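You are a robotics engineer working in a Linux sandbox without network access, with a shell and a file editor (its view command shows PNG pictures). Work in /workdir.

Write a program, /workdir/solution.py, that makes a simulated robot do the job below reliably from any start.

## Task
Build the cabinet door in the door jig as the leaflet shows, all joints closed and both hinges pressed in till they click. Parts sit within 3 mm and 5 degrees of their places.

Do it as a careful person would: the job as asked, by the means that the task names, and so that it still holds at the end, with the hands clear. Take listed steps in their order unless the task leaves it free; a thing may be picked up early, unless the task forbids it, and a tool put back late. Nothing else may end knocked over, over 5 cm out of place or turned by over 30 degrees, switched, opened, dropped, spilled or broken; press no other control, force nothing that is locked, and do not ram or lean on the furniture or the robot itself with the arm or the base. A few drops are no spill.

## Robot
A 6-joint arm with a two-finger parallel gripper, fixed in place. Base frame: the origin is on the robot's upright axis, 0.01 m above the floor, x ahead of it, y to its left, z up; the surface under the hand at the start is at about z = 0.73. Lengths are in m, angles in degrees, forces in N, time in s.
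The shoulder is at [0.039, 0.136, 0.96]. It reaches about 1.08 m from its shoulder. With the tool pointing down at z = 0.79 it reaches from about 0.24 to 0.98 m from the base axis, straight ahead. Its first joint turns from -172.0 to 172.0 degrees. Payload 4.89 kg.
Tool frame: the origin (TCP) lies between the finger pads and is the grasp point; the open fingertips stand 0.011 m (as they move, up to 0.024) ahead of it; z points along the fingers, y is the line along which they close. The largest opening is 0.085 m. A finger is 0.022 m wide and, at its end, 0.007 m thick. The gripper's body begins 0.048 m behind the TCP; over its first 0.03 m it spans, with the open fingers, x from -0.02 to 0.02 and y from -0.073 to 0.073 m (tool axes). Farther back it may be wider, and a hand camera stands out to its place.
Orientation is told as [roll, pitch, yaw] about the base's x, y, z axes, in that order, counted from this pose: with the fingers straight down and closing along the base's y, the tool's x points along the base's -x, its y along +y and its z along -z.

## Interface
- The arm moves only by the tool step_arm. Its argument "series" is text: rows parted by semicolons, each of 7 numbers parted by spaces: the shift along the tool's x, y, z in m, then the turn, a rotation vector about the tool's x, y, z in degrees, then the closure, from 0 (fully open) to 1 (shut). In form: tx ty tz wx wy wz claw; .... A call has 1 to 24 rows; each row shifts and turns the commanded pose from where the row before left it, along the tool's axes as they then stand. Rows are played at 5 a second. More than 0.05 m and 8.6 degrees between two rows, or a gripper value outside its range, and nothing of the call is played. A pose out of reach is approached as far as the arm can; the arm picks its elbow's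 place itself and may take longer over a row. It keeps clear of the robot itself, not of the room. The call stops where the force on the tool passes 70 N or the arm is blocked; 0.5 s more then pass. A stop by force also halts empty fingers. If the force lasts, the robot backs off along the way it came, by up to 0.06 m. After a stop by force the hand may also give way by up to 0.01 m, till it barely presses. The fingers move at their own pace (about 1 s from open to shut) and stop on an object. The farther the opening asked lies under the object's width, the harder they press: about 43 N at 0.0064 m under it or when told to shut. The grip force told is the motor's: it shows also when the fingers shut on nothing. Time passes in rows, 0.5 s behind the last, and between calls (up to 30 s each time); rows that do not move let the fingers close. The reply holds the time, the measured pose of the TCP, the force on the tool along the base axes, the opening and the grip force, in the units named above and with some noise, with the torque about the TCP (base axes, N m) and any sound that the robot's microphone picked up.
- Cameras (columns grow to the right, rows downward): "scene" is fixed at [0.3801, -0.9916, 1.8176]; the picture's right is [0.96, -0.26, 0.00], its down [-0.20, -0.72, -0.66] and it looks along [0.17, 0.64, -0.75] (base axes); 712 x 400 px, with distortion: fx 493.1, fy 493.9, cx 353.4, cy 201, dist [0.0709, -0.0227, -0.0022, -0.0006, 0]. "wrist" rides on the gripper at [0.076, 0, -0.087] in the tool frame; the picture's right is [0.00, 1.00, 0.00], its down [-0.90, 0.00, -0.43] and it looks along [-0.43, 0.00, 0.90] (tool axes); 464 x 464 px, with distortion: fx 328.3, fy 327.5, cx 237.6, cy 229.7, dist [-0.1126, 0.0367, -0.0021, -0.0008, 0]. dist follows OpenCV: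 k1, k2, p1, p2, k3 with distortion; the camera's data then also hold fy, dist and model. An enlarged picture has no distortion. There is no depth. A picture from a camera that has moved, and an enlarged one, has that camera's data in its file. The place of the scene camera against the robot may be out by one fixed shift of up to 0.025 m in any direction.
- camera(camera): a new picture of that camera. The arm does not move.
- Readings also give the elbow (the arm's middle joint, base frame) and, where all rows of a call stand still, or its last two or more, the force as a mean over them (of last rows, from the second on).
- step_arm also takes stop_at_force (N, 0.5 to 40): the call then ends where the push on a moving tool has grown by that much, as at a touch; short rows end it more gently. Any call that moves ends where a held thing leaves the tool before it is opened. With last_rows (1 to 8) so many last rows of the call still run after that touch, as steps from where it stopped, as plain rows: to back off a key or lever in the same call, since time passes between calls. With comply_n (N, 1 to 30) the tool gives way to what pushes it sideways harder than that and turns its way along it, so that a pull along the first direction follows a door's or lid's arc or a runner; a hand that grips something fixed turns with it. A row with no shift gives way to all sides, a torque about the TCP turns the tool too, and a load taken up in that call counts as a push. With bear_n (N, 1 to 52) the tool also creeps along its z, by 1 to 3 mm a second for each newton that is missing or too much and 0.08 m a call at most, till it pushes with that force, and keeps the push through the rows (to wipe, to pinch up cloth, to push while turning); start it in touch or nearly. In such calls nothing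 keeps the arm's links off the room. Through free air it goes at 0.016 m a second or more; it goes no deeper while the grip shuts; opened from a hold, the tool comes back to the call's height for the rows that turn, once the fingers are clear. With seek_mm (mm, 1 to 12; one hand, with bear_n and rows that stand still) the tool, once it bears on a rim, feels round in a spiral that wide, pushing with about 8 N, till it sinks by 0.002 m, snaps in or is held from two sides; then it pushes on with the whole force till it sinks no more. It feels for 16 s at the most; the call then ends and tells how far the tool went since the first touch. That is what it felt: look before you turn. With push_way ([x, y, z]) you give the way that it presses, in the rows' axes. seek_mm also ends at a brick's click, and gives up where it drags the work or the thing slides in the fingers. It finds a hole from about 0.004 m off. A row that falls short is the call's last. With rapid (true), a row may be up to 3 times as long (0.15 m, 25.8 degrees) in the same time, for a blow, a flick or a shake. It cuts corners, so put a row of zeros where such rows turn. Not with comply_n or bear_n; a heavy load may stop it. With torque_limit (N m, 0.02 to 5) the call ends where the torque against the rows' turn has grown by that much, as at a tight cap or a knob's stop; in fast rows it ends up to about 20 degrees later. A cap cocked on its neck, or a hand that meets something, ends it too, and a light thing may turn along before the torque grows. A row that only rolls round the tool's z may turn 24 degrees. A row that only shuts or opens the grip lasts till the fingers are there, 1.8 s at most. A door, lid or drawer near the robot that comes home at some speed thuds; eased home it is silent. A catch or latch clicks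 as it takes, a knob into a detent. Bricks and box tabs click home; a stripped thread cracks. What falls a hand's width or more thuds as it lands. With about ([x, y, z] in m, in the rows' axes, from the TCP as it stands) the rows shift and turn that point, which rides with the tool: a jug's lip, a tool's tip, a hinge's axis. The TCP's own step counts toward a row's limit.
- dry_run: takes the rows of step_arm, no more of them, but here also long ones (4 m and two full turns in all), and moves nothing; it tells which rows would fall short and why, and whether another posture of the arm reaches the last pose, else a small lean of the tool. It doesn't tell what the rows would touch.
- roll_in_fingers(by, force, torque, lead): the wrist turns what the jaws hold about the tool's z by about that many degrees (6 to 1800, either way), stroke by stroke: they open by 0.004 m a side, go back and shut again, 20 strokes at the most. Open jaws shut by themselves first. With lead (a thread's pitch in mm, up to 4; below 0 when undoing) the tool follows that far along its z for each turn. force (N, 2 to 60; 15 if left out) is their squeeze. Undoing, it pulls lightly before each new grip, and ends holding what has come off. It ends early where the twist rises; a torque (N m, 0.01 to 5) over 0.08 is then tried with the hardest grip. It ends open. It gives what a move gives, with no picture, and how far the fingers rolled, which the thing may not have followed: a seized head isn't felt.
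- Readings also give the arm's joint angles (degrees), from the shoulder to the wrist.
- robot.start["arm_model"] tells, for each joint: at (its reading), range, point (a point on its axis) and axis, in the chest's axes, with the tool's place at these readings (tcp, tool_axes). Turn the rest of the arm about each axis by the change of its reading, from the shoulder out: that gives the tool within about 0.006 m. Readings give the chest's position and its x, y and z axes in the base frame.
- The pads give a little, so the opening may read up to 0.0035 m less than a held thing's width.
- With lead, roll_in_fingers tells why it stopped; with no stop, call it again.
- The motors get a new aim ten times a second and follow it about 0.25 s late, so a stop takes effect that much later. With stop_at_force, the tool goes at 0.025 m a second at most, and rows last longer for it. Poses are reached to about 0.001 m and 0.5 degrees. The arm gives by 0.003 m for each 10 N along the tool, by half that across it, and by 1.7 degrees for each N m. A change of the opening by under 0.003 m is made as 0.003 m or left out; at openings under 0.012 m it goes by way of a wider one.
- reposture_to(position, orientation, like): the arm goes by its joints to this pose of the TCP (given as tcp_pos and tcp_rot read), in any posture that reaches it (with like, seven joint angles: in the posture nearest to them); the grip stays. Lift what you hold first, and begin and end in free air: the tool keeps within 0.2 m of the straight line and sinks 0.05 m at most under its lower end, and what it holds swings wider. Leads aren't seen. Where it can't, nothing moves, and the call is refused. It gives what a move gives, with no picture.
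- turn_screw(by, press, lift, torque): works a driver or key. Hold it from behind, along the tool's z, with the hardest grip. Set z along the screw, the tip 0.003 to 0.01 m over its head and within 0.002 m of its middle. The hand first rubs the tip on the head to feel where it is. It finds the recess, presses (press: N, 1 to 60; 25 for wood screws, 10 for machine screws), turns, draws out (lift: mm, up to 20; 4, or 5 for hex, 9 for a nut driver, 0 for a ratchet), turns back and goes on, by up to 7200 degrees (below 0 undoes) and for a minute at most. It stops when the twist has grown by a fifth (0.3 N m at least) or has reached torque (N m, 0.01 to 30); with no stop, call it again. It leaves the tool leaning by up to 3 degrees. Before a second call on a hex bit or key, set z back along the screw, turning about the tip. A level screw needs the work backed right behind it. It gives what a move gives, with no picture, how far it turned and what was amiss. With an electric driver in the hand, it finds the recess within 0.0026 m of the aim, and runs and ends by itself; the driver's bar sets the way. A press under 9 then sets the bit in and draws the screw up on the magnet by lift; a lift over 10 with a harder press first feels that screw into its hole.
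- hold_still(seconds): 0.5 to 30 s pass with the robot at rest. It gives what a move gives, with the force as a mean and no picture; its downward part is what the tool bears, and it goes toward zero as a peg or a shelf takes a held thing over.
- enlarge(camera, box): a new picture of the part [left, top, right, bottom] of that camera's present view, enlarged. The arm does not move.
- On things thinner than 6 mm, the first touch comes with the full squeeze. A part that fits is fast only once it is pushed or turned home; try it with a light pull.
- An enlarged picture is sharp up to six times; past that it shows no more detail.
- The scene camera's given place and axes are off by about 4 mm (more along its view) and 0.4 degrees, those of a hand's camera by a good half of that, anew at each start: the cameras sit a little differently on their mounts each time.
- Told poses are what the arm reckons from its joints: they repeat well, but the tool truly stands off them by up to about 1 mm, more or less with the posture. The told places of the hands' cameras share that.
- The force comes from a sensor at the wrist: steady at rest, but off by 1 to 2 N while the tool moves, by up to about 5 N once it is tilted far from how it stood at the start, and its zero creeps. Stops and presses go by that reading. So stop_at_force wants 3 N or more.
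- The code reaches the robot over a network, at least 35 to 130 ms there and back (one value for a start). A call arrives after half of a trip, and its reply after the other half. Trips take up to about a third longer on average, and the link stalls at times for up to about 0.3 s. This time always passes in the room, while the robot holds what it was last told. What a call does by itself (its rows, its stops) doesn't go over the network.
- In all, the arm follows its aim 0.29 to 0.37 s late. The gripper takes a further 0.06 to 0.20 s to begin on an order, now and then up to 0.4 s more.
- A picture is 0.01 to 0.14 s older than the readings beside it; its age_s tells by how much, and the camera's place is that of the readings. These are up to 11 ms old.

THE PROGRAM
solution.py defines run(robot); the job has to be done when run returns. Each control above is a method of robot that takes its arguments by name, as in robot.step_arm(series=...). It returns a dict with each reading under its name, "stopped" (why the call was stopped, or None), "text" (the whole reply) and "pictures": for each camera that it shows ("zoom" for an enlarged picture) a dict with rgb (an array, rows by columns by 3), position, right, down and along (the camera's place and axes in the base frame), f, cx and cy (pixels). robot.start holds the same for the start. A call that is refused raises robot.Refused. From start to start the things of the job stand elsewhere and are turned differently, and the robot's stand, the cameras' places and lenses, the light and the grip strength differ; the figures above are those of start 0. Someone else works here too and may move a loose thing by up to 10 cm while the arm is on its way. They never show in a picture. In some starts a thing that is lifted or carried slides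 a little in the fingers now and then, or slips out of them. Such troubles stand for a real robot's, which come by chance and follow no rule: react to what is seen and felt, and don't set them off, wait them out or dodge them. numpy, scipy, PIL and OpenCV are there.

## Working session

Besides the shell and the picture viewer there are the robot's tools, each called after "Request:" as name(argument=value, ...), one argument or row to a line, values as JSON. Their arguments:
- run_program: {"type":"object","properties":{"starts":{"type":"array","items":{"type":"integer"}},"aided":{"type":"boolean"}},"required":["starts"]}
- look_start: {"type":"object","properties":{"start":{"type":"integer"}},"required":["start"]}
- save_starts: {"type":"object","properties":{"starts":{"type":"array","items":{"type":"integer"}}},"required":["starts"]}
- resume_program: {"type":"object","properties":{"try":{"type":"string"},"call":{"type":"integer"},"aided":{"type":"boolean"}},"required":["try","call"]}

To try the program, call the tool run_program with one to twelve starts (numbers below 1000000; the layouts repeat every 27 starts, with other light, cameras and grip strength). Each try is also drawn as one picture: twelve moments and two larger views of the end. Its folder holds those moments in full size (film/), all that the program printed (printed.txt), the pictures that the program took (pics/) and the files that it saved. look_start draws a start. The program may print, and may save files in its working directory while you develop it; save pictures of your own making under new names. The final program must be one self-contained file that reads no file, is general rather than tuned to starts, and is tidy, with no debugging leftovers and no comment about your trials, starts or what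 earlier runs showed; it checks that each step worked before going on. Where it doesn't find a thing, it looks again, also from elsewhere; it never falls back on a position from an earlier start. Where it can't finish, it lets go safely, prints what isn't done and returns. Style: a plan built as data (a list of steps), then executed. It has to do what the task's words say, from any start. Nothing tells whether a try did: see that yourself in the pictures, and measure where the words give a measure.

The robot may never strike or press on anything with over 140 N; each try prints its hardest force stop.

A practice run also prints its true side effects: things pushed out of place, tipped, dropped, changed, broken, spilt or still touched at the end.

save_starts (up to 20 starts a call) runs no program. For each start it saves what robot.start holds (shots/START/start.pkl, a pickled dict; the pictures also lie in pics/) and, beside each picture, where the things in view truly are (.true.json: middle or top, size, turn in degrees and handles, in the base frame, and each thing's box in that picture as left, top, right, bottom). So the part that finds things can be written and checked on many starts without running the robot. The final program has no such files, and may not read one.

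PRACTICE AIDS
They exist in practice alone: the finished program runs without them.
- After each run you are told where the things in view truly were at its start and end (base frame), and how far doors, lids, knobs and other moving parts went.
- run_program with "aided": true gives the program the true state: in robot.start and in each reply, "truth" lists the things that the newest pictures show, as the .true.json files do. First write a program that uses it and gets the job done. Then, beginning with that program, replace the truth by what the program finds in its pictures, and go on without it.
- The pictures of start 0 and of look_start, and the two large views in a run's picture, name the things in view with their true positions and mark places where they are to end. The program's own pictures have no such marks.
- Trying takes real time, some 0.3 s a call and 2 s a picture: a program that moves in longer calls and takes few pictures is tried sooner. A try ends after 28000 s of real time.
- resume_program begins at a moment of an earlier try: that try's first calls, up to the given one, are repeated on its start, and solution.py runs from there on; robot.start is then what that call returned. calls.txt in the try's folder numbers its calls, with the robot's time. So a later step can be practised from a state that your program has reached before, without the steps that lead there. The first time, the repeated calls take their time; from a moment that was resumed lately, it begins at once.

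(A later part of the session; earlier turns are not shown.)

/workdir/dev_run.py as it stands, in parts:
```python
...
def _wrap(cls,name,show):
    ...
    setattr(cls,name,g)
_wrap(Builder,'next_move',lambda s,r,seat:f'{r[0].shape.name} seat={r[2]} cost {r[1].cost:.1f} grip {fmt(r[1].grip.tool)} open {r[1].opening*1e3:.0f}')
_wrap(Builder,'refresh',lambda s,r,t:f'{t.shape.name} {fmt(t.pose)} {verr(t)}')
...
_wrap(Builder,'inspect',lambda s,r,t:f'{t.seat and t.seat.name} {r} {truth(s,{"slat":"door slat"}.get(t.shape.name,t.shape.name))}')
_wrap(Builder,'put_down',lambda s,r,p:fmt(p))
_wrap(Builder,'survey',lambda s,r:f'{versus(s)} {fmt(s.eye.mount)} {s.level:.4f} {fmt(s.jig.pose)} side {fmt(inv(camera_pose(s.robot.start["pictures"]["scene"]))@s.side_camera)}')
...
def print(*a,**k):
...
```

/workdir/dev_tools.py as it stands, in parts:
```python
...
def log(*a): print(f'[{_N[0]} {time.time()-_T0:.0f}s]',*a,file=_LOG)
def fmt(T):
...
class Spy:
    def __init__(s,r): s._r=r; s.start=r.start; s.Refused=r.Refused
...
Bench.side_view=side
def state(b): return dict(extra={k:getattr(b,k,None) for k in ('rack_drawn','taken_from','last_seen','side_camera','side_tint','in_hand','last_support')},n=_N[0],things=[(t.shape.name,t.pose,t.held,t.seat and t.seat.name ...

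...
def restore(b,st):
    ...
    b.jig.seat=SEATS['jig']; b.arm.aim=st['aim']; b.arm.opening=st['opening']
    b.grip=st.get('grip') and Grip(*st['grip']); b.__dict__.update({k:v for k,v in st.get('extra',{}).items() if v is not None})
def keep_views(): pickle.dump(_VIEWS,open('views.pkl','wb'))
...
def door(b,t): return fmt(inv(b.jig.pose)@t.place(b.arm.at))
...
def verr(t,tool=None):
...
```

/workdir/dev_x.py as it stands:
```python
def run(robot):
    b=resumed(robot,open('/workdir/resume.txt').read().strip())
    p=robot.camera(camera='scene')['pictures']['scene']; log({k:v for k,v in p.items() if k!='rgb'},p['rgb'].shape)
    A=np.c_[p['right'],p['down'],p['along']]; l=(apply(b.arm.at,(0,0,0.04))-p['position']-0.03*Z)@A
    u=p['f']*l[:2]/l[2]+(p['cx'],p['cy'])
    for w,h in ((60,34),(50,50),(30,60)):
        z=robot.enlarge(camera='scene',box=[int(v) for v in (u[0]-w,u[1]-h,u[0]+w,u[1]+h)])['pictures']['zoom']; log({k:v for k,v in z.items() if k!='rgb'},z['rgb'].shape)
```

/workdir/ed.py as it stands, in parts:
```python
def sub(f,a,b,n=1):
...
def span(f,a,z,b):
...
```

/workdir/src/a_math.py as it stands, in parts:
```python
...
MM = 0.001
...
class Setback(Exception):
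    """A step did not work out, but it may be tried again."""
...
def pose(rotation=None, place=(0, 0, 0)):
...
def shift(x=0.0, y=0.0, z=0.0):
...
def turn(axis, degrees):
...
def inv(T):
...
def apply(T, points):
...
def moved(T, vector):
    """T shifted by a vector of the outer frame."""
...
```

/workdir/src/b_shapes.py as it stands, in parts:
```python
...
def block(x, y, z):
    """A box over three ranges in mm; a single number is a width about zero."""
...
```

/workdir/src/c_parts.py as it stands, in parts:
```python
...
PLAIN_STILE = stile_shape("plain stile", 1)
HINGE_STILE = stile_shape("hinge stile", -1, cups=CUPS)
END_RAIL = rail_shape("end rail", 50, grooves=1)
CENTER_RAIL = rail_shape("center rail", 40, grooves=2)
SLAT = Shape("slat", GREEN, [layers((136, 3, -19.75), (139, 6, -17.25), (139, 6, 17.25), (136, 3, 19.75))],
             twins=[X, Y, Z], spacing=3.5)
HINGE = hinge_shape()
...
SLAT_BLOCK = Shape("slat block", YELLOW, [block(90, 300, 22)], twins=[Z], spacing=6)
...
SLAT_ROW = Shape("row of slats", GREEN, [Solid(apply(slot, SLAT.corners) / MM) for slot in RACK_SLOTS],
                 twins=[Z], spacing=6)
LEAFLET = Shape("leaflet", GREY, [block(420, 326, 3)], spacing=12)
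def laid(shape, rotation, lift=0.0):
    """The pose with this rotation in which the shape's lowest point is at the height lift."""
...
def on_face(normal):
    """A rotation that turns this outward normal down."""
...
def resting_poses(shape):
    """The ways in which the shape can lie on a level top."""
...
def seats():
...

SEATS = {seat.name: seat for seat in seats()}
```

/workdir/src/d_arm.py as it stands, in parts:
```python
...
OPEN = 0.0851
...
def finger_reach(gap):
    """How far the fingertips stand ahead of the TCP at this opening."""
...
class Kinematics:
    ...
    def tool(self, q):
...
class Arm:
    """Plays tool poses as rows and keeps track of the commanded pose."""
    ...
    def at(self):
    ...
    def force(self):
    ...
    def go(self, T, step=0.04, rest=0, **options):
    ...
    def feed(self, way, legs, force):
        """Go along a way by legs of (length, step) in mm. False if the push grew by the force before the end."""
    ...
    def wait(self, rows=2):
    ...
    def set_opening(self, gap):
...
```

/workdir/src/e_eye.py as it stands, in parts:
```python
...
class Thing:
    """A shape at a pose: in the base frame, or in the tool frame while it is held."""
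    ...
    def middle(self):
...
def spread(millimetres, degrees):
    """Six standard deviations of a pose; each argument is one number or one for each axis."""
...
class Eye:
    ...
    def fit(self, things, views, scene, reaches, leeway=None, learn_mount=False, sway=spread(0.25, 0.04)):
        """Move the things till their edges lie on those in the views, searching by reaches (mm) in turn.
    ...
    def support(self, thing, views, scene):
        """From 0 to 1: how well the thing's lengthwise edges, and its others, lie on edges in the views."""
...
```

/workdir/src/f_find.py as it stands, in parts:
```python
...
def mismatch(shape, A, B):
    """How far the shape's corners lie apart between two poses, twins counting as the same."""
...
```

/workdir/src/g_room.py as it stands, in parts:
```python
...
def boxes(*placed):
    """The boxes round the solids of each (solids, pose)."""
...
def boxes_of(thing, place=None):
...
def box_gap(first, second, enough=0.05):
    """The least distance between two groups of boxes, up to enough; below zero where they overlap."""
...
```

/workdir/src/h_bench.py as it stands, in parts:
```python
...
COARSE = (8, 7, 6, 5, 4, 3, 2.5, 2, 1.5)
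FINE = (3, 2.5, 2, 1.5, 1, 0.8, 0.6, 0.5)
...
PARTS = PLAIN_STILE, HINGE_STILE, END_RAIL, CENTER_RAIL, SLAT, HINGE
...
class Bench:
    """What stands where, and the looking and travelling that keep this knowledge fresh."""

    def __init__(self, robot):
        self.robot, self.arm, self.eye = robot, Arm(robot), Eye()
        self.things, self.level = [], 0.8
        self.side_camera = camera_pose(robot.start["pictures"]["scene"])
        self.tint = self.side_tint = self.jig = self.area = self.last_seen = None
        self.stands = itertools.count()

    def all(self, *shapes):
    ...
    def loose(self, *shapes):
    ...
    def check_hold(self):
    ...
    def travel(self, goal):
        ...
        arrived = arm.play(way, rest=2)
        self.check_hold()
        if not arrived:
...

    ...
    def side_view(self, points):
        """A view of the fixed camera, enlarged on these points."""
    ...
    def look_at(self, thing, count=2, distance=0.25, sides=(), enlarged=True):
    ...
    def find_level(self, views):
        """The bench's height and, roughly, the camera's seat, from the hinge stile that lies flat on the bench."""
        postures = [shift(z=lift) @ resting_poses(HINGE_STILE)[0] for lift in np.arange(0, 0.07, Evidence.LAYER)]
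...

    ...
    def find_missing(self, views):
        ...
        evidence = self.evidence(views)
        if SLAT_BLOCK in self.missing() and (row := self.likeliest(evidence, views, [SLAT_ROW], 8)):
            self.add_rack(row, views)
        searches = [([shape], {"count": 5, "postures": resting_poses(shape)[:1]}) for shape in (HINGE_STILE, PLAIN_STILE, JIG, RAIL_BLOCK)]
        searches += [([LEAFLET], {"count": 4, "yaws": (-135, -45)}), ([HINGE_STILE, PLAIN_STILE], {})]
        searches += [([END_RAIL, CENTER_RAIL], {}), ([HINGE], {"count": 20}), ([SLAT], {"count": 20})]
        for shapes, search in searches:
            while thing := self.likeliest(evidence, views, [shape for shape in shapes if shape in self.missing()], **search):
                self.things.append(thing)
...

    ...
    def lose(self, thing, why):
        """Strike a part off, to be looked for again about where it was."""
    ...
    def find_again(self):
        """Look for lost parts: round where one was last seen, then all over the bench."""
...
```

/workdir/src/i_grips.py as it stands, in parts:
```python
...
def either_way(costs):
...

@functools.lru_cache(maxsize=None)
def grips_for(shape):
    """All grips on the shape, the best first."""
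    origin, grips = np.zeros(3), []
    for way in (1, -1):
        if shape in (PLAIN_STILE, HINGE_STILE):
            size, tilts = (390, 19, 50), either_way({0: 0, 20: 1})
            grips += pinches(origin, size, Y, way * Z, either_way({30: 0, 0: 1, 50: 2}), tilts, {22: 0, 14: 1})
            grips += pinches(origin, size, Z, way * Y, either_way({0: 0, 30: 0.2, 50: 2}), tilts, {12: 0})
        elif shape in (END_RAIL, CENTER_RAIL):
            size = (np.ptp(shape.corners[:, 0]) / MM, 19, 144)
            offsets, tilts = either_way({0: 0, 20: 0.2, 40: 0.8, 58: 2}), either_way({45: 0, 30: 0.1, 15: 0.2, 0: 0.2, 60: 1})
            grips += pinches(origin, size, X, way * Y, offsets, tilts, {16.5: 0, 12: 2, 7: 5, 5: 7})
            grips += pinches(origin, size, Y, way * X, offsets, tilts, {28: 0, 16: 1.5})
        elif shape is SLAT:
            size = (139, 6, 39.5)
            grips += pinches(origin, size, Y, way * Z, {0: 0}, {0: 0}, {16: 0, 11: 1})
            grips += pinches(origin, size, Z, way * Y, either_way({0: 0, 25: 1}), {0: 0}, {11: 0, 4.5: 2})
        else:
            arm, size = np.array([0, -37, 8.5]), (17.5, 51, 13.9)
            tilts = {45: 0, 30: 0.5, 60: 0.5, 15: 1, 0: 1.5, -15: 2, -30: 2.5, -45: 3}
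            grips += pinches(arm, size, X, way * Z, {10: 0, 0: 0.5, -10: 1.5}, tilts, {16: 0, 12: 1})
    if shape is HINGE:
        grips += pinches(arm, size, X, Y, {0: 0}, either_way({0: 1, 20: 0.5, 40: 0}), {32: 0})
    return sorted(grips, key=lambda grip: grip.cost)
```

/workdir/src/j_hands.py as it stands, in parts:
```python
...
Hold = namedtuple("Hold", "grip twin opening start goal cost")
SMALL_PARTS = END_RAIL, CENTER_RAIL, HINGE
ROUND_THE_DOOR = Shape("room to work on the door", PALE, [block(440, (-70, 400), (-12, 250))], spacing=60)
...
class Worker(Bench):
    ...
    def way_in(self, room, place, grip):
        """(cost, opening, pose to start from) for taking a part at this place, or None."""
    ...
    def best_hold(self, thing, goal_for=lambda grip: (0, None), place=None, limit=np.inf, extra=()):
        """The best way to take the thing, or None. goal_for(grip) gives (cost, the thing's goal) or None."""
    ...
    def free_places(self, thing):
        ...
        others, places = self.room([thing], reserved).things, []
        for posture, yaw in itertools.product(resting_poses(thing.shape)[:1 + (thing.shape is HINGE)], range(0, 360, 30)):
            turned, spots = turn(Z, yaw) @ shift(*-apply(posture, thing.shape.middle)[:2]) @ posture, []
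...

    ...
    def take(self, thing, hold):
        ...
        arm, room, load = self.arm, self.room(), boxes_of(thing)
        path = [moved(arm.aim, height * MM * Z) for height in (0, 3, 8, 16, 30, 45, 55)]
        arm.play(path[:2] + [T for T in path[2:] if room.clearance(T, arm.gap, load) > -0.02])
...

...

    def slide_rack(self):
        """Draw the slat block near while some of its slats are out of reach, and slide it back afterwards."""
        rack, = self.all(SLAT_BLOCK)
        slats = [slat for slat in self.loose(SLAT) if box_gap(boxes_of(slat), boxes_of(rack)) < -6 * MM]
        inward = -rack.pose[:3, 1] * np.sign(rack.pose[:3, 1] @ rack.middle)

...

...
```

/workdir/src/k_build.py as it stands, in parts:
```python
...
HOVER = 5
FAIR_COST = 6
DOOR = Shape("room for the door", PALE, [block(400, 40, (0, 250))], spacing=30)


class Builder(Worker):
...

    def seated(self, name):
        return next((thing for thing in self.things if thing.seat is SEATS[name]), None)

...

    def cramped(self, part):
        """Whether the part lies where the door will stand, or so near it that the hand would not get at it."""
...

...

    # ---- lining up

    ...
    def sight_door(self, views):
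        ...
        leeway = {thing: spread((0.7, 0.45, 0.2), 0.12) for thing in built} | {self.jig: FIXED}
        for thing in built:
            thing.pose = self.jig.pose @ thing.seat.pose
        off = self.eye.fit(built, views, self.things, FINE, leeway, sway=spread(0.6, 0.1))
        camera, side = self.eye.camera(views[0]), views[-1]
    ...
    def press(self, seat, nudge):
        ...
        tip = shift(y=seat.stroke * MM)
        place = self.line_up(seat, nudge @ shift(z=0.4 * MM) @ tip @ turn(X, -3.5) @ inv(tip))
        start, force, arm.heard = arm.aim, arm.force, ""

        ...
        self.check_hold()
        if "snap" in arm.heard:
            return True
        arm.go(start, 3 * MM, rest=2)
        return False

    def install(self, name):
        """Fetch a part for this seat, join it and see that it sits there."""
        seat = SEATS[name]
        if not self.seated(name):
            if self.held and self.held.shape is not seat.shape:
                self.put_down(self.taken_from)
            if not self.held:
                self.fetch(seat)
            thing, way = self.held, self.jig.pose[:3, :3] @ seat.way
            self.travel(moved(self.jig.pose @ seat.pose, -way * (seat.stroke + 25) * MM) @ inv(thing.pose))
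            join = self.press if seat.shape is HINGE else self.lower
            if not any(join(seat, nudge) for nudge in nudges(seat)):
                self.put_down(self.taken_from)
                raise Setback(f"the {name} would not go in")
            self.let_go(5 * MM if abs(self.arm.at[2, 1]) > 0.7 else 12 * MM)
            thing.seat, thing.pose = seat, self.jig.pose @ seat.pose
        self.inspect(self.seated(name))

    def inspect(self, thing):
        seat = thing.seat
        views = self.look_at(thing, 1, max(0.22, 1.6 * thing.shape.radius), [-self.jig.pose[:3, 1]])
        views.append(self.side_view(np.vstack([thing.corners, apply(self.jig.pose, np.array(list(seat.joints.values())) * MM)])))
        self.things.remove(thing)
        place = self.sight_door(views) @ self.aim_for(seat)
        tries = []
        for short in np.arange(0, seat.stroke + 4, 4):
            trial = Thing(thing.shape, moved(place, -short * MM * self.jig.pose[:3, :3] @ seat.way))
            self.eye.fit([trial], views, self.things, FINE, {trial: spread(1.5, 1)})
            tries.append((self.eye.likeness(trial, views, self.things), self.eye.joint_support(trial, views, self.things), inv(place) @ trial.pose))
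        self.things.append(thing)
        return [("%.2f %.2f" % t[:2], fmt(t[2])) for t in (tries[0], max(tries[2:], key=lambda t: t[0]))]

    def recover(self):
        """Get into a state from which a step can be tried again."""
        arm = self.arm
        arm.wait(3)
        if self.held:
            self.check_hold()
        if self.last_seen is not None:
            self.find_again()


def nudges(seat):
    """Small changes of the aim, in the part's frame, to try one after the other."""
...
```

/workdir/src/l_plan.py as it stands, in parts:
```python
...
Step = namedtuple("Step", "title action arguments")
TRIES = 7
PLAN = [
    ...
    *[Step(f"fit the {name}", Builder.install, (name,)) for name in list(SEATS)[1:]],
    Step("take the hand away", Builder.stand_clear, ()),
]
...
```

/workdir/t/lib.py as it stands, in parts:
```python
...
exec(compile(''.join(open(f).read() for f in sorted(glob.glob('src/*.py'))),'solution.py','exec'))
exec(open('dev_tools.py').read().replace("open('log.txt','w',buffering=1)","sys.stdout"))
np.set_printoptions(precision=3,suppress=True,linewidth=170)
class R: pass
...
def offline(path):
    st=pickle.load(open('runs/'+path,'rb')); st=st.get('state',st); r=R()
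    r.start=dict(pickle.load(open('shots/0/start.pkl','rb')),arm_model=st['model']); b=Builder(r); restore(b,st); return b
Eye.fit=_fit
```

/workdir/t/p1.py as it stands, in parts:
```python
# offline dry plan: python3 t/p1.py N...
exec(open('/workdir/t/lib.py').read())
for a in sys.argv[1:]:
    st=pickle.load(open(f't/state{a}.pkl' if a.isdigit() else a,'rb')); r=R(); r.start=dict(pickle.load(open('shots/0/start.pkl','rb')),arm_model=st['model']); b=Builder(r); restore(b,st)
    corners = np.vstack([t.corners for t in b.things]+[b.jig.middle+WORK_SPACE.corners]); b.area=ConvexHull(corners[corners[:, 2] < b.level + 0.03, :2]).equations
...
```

```bash
cd /workdir && python3 - <<'E'
from ed import *
# parts
span('c','@functools.lru_cache(maxsize=None)\ndef lying_poses','KIT =','''@functools.lru_cache(maxsize=None)
def lying_poses(shape):
    """The resting poses, and those lying on other things or leaning on low ones."""
    poses = resting_poses(shape) + [shift(z=11 * MM) @ T for T in resting_poses(shape)]
    if shape is not HINGE:
        slopes = np.degrees(np.arcsin(np.array([16, 33, 52, 73]) * MM / (2 * shape.radius)))
        poses += [slanted(shape, 0, 0, lift) for lift in (19, 30, 39)] + [slanted(shape, 0, roll, 0) for roll in (18, 36, 60)]
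        poses += [slanted(shape, slope, 0, 0) for slope in slopes] + [slanted(shape, 1.5 * slope, 0, 12) for slope in slopes[:2]]
    return poses


def slanted(shape, slope, roll, lift):
    """A board lying on its face, rolled about its length, with one end raised and all lifted (mm)."""
    long, across = (Z, X) if shape in (END_RAIL, CENTER_RAIL) else (X, Z)
    return laid(shape, on_face(Y) @ turn(across, slope) @ turn(long, roll), lift * MM)


@functools.lru_cache(maxsize=None)
def fallen_poses(shape):
    """Further poses in which a part may come to rest after a fall."""
    if shape is HINGE:
        return [laid(shape, turn(axis, tilt) @ T, lift * MM) for T in resting_poses(shape)
                for axis, tilt, lift in [(X, 0, 20), (X, 0, 31), (X, 0, 39), *itertools.product((X, Y), (20, -20), [0])]]
    slopes = np.degrees(np.arcsin(np.array([0, 14, 28, 42, 60, 85, 110]) * MM / (2 * shape.radius)))
    rolls = range(-180, 180, 30) if shape is HINGE_STILE else range(-90, 90, 30 if shape is PLAIN_STILE else 18)
    return [slanted(shape, slope, roll, lift) for roll in rolls for lift, count in ((0, 7), (12, 3), (22, 2)) for slope in slopes[:count]]


''')
sub('c','''SEATS = {seat.name: seat for seat in seats()}
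''','''SEATS = {seat.name: seat for seat in seats()}

# Where a stile that lies on the wrong side is set down to be gripped anew: leaning in the jig's mouth,
# or on the rails with its cups to the back.
DETOURS = {PLAIN_STILE: [SEATS["plain stile"]._replace(pose=shift(0, y * MM, z * MM) @ turn(X, -lean), stroke=11)
                         for lean, y, z in ((19, 7.0, 45.7), (23, 8.0, 44.9), (27, 8.9, 44.0))],
           HINGE_STILE: [SEATS["hinge stile"]._replace(pose=SEATS["hinge stile"].pose @ turn(Z, 180))]}
''')
sub('h','''[SLAT], {"count": 20})]
''','''[SLAT], {"count": 20})]
        searches += [([shape], {"count": 20, "postures": fallen_poses(shape)}) for shape in PARTS]
''')
sub('h','''{"count": 4, "yaws": (-135, -45)}''','''{"count": 4, "postures": resting_poses(LEAFLET), "yaws": (-135, -45)}''')
sub('h','[SLAT_ROW], 8))','[SLAT_ROW], 8, postures=resting_poses(SLAT_ROW)))')
sub('i','''{0: 0}, {0: 0}, {16: 0, 11: 1})''','''either_way({0: 0, 20: 2}), either_way({0: 0, 25: 3}), {16: 0, 11: 1})''')
sub('i','''either_way({0: 0, 25: 1}), {0: 0}, {11: 0, 4.5: 2})''','''either_way({0: 0, 20: 0.5, 38: 2}), either_way({0: 0, 25: 2}), {11: 0, 4.5: 1})''')

# hands
sub('j','SMALL_PARTS = END_RAIL, CENTER_RAIL, HINGE','SMALL_PARTS = END_RAIL, CENTER_RAIL, SLAT, HINGE')
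sub('j','''        for posture, yaw in itertools.product(resting_poses(thing.shape)[:1 + (thing.shape is HINGE)], range(0, 360, 30)):''','''        postures = resting_poses(thing.shape)[{HINGE: slice(2), SLAT: slice(1, 2)}.get(thing.shape, slice(1))]
        for posture, yaw in itertools.product(postures, range(0, 360, 30)):''')
span('j','''        path = [moved(arm.aim, height''','''        self.check_hold()''','''        path = []
        for height in (0, 3, 8, 16, 30, 45, 55, *range(70, 220, 15)):
            clearance = room.clearance(tool := moved(arm.aim, height * MM * Z), arm.gap, load)
            if height > 3 and clearance < -0.02:
                break
            path.append(tool)
            if height >= 55 and clearance > 3 * MM:
                break
        arm.play(path)
''')
sub('j','''    def slide_rack(self):''','''    def racked(self):
        """The slats that stand in the slat block."""
        rack, = self.all(SLAT_BLOCK)
        return [slat for slat in self.loose(SLAT) if box_gap(boxes_of(slat), boxes_of(rack)) < -9 * MM]

    def slide_rack(self):''')
sub('j','''        slats = [slat for slat in self.loose(SLAT) if box_gap(boxes_of(slat), boxes_of(rack)) < -6 * MM]
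''','''        slats = self.racked()
''')

# build
sub('k','''    def seated(self''','''    def __init__(self, robot):
        super().__init__(robot)
        self.target = None

    def seated(self''')
span('k','    def cramped(','    # ---- lining up','''    def door_gap(self, part):
        return box_gap(boxes_of(part), boxes((DOOR.solids, self.jig.pose)), 0.1)

    def cramped(self, part):
        """Whether the part lies where the door will stand, or so near it that the hand would not get at it."""
        gap = self.door_gap(part)
        return gap < 0 or gap < 0.1 and not self.best_hold(part, limit=3, extra=[Thing(DOOR, self.jig.pose)])

    def best_part(self, seat):
        """(part, hold) for the seat. Parts in the door's way go first, then stray slats, then the far ones."""
        def rank(choice):
            part, hold = choice
            urgency = 0 if part.shape is not SLAT else 20 * np.linalg.norm(part.middle[:2]) if part in self.racked() else 30
            return hold.cost - urgency - 40 * (self.door_gap(part) < 0)

        holds = [(part, self.best_hold(part, self.into(seat, part))) for part in self.loose(seat.shape)
                 if not self.covering(part.shape, part.pose, but=part)]
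        return min((choice for choice in holds if choice[1]), key=rank, default=(None, None))

    def next_move(self, seat):
        """(part, hold, the seat it goes to or None for aside) for the next thing to do toward filling the seat."""
        for other in sorted(self.loose(*SMALL_PARTS), key=lambda other: -other.middle[2]):
            if other.shape is not seat.shape and other not in self.racked() and self.cramped(other):
                if move := self.move_aside(other):
                    return *move, None
        part, hold = self.best_part(seat)
        cost = hold.cost if hold else np.inf
        for other in self.loose(seat.shape) if cost > FAIR_COST else ():
            if move := self.move_aside(other, cost - 1.5):
                return *move, None
        for target in [seat, *DETOURS.get(seat.shape, ())]:
            part, hold = (part, hold) if target is seat else self.best_part(target)
            if hold:
                return part, hold, target
        return self.lose(self.loose(seat.shape)[0], "cannot be gripped as it lies")

    def fetch(self, seat):
        """Take a part for the seat, after laying aside what is in the way or lies awkwardly."""
        if seat.shape is SLAT:
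            self.slide_rack()
        seen = []
        for _ in range(30):
            thing, hold, self.target = self.next_move(seat)
            if thing not in seen:
                self.refresh(thing)
                seen.append(thing)
                continue
            self.take(thing, hold)
            if self.target:
                return
            self.laid_aside.append(thing)
            self.put_down(hold.goal)
            seen.clear()
        raise Setback(f"no {seat.shape.name} came to lie handy")

''')
sub('k','''        for thing in built:
            thing.pose = self.jig.pose @ thing.seat.pose
        off =''','''
        def lean_by(degrees):
            for thing in self.things:
                if thing.seat and thing is not self.jig:
                    thing.pose = self.jig.pose @ turn(X, degrees) @ thing.seat.pose
            return sum(self.eye.support(thing, views, self.things) for thing in built if thing.shape is HINGE_STILE)

        lean_by(max(LEANS, key=lean_by) if self.seated("hinge stile") else 0)
        off =''')
sub('k','FAIR_COST = 6\n','FAIR_COST = 6\nLEANS = np.arange(-3.6, 3.7, 0.2)\n')
sub('k','''        place = self.line_up(seat, nudge @ shift(z=0.4 * MM) @ tip @ turn(X, -3.5) @ inv(tip))
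''','''        lead = nudge @ shift(z=0.4 * MM) @ tip @ turn(X, -3.5) @ inv(tip)
        place = self.line_up(seat, lead)
''')
sub('k','''        if "snap" in arm.heard:
            return True
''','''        if "snap" in arm.heard:
            upright = self.jig.pose @ seat.pose
            upright[2, 3] = (place @ inv(lead))[2, 3]
            arm.go(upright @ inv(thing.pose), 2 * MM, rest=2, stop_at_force=8)
            return True
''')
span('k','    def install(','def nudges','''    def install(self, name):
        """Fetch a part for this seat, join it and see that it sits there."""
        seat = SEATS[name]
        if not self.seated(name):
            if self.held and not self.target:
                self.put_down(self.taken_from)
            if not self.held:
                self.fetch(seat)
            thing, target, way = self.held, self.target, self.jig.pose[:3, :3] @ seat.way
            self.travel(moved(self.jig.pose @ target.pose, -way * (target.stroke + 25) * MM) @ inv(thing.pose))
            join = self.press if seat.shape is HINGE else self.lower
            if not any(join(target, nudge) for nudge in nudges(seat)):
                self.put_back()
                raise Setback(f"the {name} would not go in")
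            self.let_go(5 * MM if abs(self.arm.at[2, 1]) > 0.7 else 12 * MM)
            thing.seat, thing.pose = seat, self.jig.pose @ seat.pose
        self.inspect(self.seated(name))

    def put_back(self):
        """Put the held part down where it came from; a slat is laid flat on free bench."""
        thing = self.held
        places = [self.taken_from]
        if thing.shape is SLAT:
            places = [place @ turn(X, roll) for place in self.free_places(thing) for roll in (0, 55, -55)]
            places = [laid(SLAT, place, self.level) for place in places]
        room = self.room()
        self.put_down(next((place for place in places if self.way_in(room, place, self.grip)), self.taken_from))

    # ---- checking

    def door_views(self, thing):
        """Views of both cameras on a part of the door, with the frame round it."""
        views = self.look_at(thing, 1, max(0.22, 1.6 * thing.shape.radius), [-self.jig.pose[:3, 1]])
        joints = apply(self.jig.pose, np.array(list(thing.seat.joints.values())) * MM)
        return views + [self.side_view(np.vstack([thing.corners, joints]))]

    def inspect(self, thing):
        """See that the part sits in its seat. One that stands short of it counts as loose again."""
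        seat, target, self.target = thing.seat, self.target or thing.seat, None
        views, scene = self.door_views(thing), [other for other in self.things if other is not thing]
        judge = self.eye.likeness if thing.shape is SLAT else self.eye.joint_support
        thing.seat = None
        reckoned = self.sight_door(views)

        def tried(place):
            trial = Thing(thing.shape, reckoned @ place)
            self.eye.fit([trial], views, scene, FINE, {trial: spread(1.5, 1)})
            return judge(trial, views, scene), trial.pose

        home, way = self.aim_for(seat), self.jig.pose[:3, :3] @ seat.way
        at_home, _ = tried(home)
        elsewhere, place = max((tried(moved(self.aim_for(target), -short * MM * way)) for short in np.arange(0, target.stroke + 4, 4)),
                               key=lambda pair: pair[0])
        if max(at_home, elsewhere) < (0.25 if thing.shape is SLAT else 0.42):
            self.lose(thing, "is not in its seat")
        if at_home < elsewhere - 0.1:
            thing.pose = place
            raise Setback(f"the {seat.name} has to be set in anew")
        thing.seat = seat

    def true_up(self):
        """Stand the door upright between the fingers and press its joints closed."""
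        arm, stile = self.arm, self.seated("hinge stile")
        stile.pose = self.jig.pose @ stile.seat.pose
        hold = self.best_hold(stile, lambda grip: (0, None) if abs(grip.tool[0, 3]) < MM else None)
        if hold is None:
            raise Setback("the hand cannot get at the top of the door")
        arm.opening = 0.055
        self.travel(hold.start)
        arm.go(stile.pose @ hold.grip.tool, 4 * MM, rest=1, stop_at_force=10)
        for opening in (0.04, 0.03, 0.025, 0):
            arm.set_opening(opening)
        arm.feed(-Z, [(15, 1.5)], 20)
        arm.wait()
        arm.go(moved(arm.aim, 0.3 * MM * max(arm.force[2], 0) * Z), 2 * MM, rest=2)
        for opening in (0.022, 0.026, 0.04):
            arm.set_opening(opening)
        arm.go(hold.start, 0.01)

    def check_door(self):
        """See that the door stands upright with its joints closed; its top tells."""
        stile = self.seated("hinge stile")
        views = self.door_views(stile)
        reckoned = self.sight_door(views)
        seen = Thing(HINGE_STILE, reckoned @ stile.pose)
        self.eye.fit([seen], views, [other for other in self.things if other is not stile], COARSE[3:] + FINE, {seen: spread(3, 1)})
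        off = mismatch(HINGE_STILE, seen.pose, reckoned @ self.jig.pose @ stile.seat.pose)
        if off > 2 * MM:
            self.true_up()
            raise Setback(f"the top of the door stood {off / MM:.1f} mm out and was trued up")

    # ---- setbacks

    def recover(self):
        """Get into a state from which a step can be tried again."""
        self.arm.wait(3)
        self.check_hold()
        if self.last_seen is None:
            return
        seat = self.target and SEATS[self.target.name]
        if seat and np.linalg.norm((self.last_seen - apply(self.jig.pose @ seat.pose, seat.shape.middle))[:2]) < 0.012:
            fallen_in = Thing(seat.shape, self.jig.pose @ seat.pose)
            fallen_in.seat, self.last_seen = seat, None
            self.things.append(fallen_in)
        else:
            self.find_again()


''')
sub('l','''    Step("take the hand''','''    Step("check the door", Builder.check_door, ()),
    Step("take the hand''')
sub('l','TRIES = 7','TRIES = 10')
sub('dev_tools.py',"b.grip=st.get","b.target=st.get('target') and [SEATS[st['target'][0]],*DETOURS.get(SEATS[st['target'][0]].shape,())][st['target'][1]]; b.grip=st.get")
sub('dev_tools.py',"n=_N[0],","n=_N[0],target=getattr(b,'target',None) and (b.target.name,[t is b.target for t in [SEATS[b.target.name],*DETOURS.get(b.target.shape,())]].index(True)),")
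sub('dev_run.py',"seat={r[2]}","seat={r[2] and (r[2] is seat or fmt(r[2].pose))}")
sub('dev_run.py',"_wrap(Builder,'put_down'","_wrap(Builder,'find_missing',lambda s,r,v:f'{r} {[(t.shape.name,verr(t)) for t in s.things[-1:]]}')\n_wrap(Builder,'touch_down',lambda s,r,v:f'tip {(s.arm.at[2,3]-finger_reach(s.arm.gap)-s.level)*1e3:.1f} F {s.arm.force}')\n_wrap(Builder,'put_down'")
E
cat > dev_drop.py <<'E'
# injects drops at random points of carries
_DICE=np.random.default_rng(); _DROPS={}
_P={'plain stile':.7,'hinge stile':.7,'slat':.22,'end rail':.25,'center rail':.25,'cup hinge':.5}
_travel=Bench.travel; _play=Arm.play
def travel(s,goal):
    t=s.held
    if t and _DICE.random()<_P[t.shape.name]/(1+3*_DROPS.get(t.shape.name,0)*(t.shape is not SLAT))**2:
        def play(a,poses,**k):
            Arm.play=_play; n=int(_DICE.integers(1,max(2,min(len(poses)-2,16))))
            a.play(poses[:n]); a.opening=min(OPEN,a.gap+0.012); log('DROP',t.shape.name,door(s,t),'row',n,'of',len(poses)); a.play(poses[n:n+2],rest=1)
            if abs(a.at[2,2])<0.8: a.play([a.aim@shift(z=-0.03)])
            a.wait(2); a.set_opening(0); _DROPS[t.shape.name]=_DROPS.get(t.shape.name,0)+1; return False
        Arm.play=play
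    try: return _travel(s,goal)
    finally: Arm.play=_play
Bench.travel=travel
E
cat > t/x.py <<'E'
exec(open('/workdir/t/lib.py').read())
def mk(a):
    st=pickle.load(open(f't/state{a}.pkl','rb')); r=R(); r.start=dict(pickle.load(open('shots/0/start.pkl','rb')),arm_model=st['model']); b=Builder(r); restore(b,st); return b
for a in range(12):
    b=mk(a); t,=b.all(PLAIN_STILE); t.pose=laid(PLAIN_STILE,t.pose@turn(X,90),b.level)
    b.things=[x for x in b.things if x.shape not in (END_RAIL,CENTER_RAIL)]
    o=[(h:=b.best_part(s)[1]) and round(h.cost,1) for s in DETOURS[PLAIN_STILE]]
    b=mk(a)
    for name,seat in list(SEATS.items())[1:5]:
        t=b.loose(seat.shape)[0]; t.seat=seat; t.pose=b.jig.pose@seat.pose
    t,=b.all(HINGE_STILE); t.pose=t.pose@turn(X,180)
    o.append([(h:=b.best_part(s)[1]) and round(h.cost,1) for s in [SEATS['hinge stile']]+DETOURS[HINGE_STILE]])
    t.pose=b.jig.pose@DETOURS[HINGE_STILE][0].pose; o.append((h:=b.best_part(SEATS['hinge stile'])[1]) and round(h.cost,1)); b.things.remove(t)
    s=Thing(SLAT,shift(.6,-.1,b.level)@turn(Z,80)@resting_poses(SLAT)[1]); b.things=[x for x in b.things if x.shape is not SLAT]+[s]
    o.append([(h:=b.best_part(SEATS[n])[1]) and round(h.cost,1) for n in ('left slat 1','right slat 1')])
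    print(a,str(o).replace('np.float64',''))
print([len(fallen_poses(s)) for s in PARTS],[len(lying_poses(s)) for s in PARTS])
E
python3 t/x.py
```

```text
0 [None, None, None, [None, (0.4)], (0.0), [(2.1), (2.1)]]
1 [None, (3.0), (0.0), [None, (0.4)], (0.0), [(2.2), (2.1)]]
2 [None, (1.0), (0.0), [None, (0.4)], (0.0), [(2.1), (2.1)]]
3 [None, None, None, [None, (0.4)], (0.0), [(2.2), (2.1)]]
4 [None, (1.0), (0.0), [None, (0.4)], (0.0), [(2.1), (2.1)]]
5 [None, (2.2), (2.2), [None, (0.4)], (0.0), [(2.1), (2.1)]]
6 [None, (2.0), (1.0), [None, (0.4)], (0.0), [(2.1), (2.1)]]
7 [None, None, (1.2), [None, (0.4)], (0.0), [(2.1), (2.1)]]
8 [None, (3.0), (0.0), [None, (0.4)], (0.0), [(2.1), (2.1)]]
9 [None, (1.0), (0.0), [None, (0.4)], (0.0), [(4.2), (2.1)]]
10 [None, (1.2), (0.0), [None, (0.4)], (0.0), [(2.1), (2.1)]]
11 [None, None, (3.0), [None, (0.4)], (0.0), [(2.2), (2.1)]]
[72, 144, 120, 120, 120, 35] [18, 20, 18, 16, 16, 10]
```

```bash
cd /workdir && wc -l src/*.py && cat build.sh && ls
```

```text
   101 src/a_math.py
   124 src/b_shapes.py
   156 src/c_parts.py
   182 src/d_arm.py
   250 src/e_eye.py
   111 src/f_find.py
   113 src/g_room.py
   343 src/h_bench.py
    54 src/i_grips.py
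   244 src/j_hands.py
   363 src/k_build.py
    32 src/l_plan.py
  2073 total
#!/bin/bash
# usage: build.sh            -> final program
#        build.sh dev_x.py   -> sources + dev tools + that run file
cd /workdir
if [ -z "$1" ]; then cat src/*.py > solution.py; else cat src/*.py dev_tools.py "$@" > solution.py; fi
python3 -c "import ast;ast.parse(open('solution.py').read())" && wc -l solution.py
bak
build.sh
dev_drop.py
dev_run.py
dev_survey.py
dev_sweep.py
dev_tools.py
dev_x.py
ed.py
ex_base.py
lg.sh
log.txt
mont.py
pics
resume.txt
runs
shots
solution.py
src
start0
t
```

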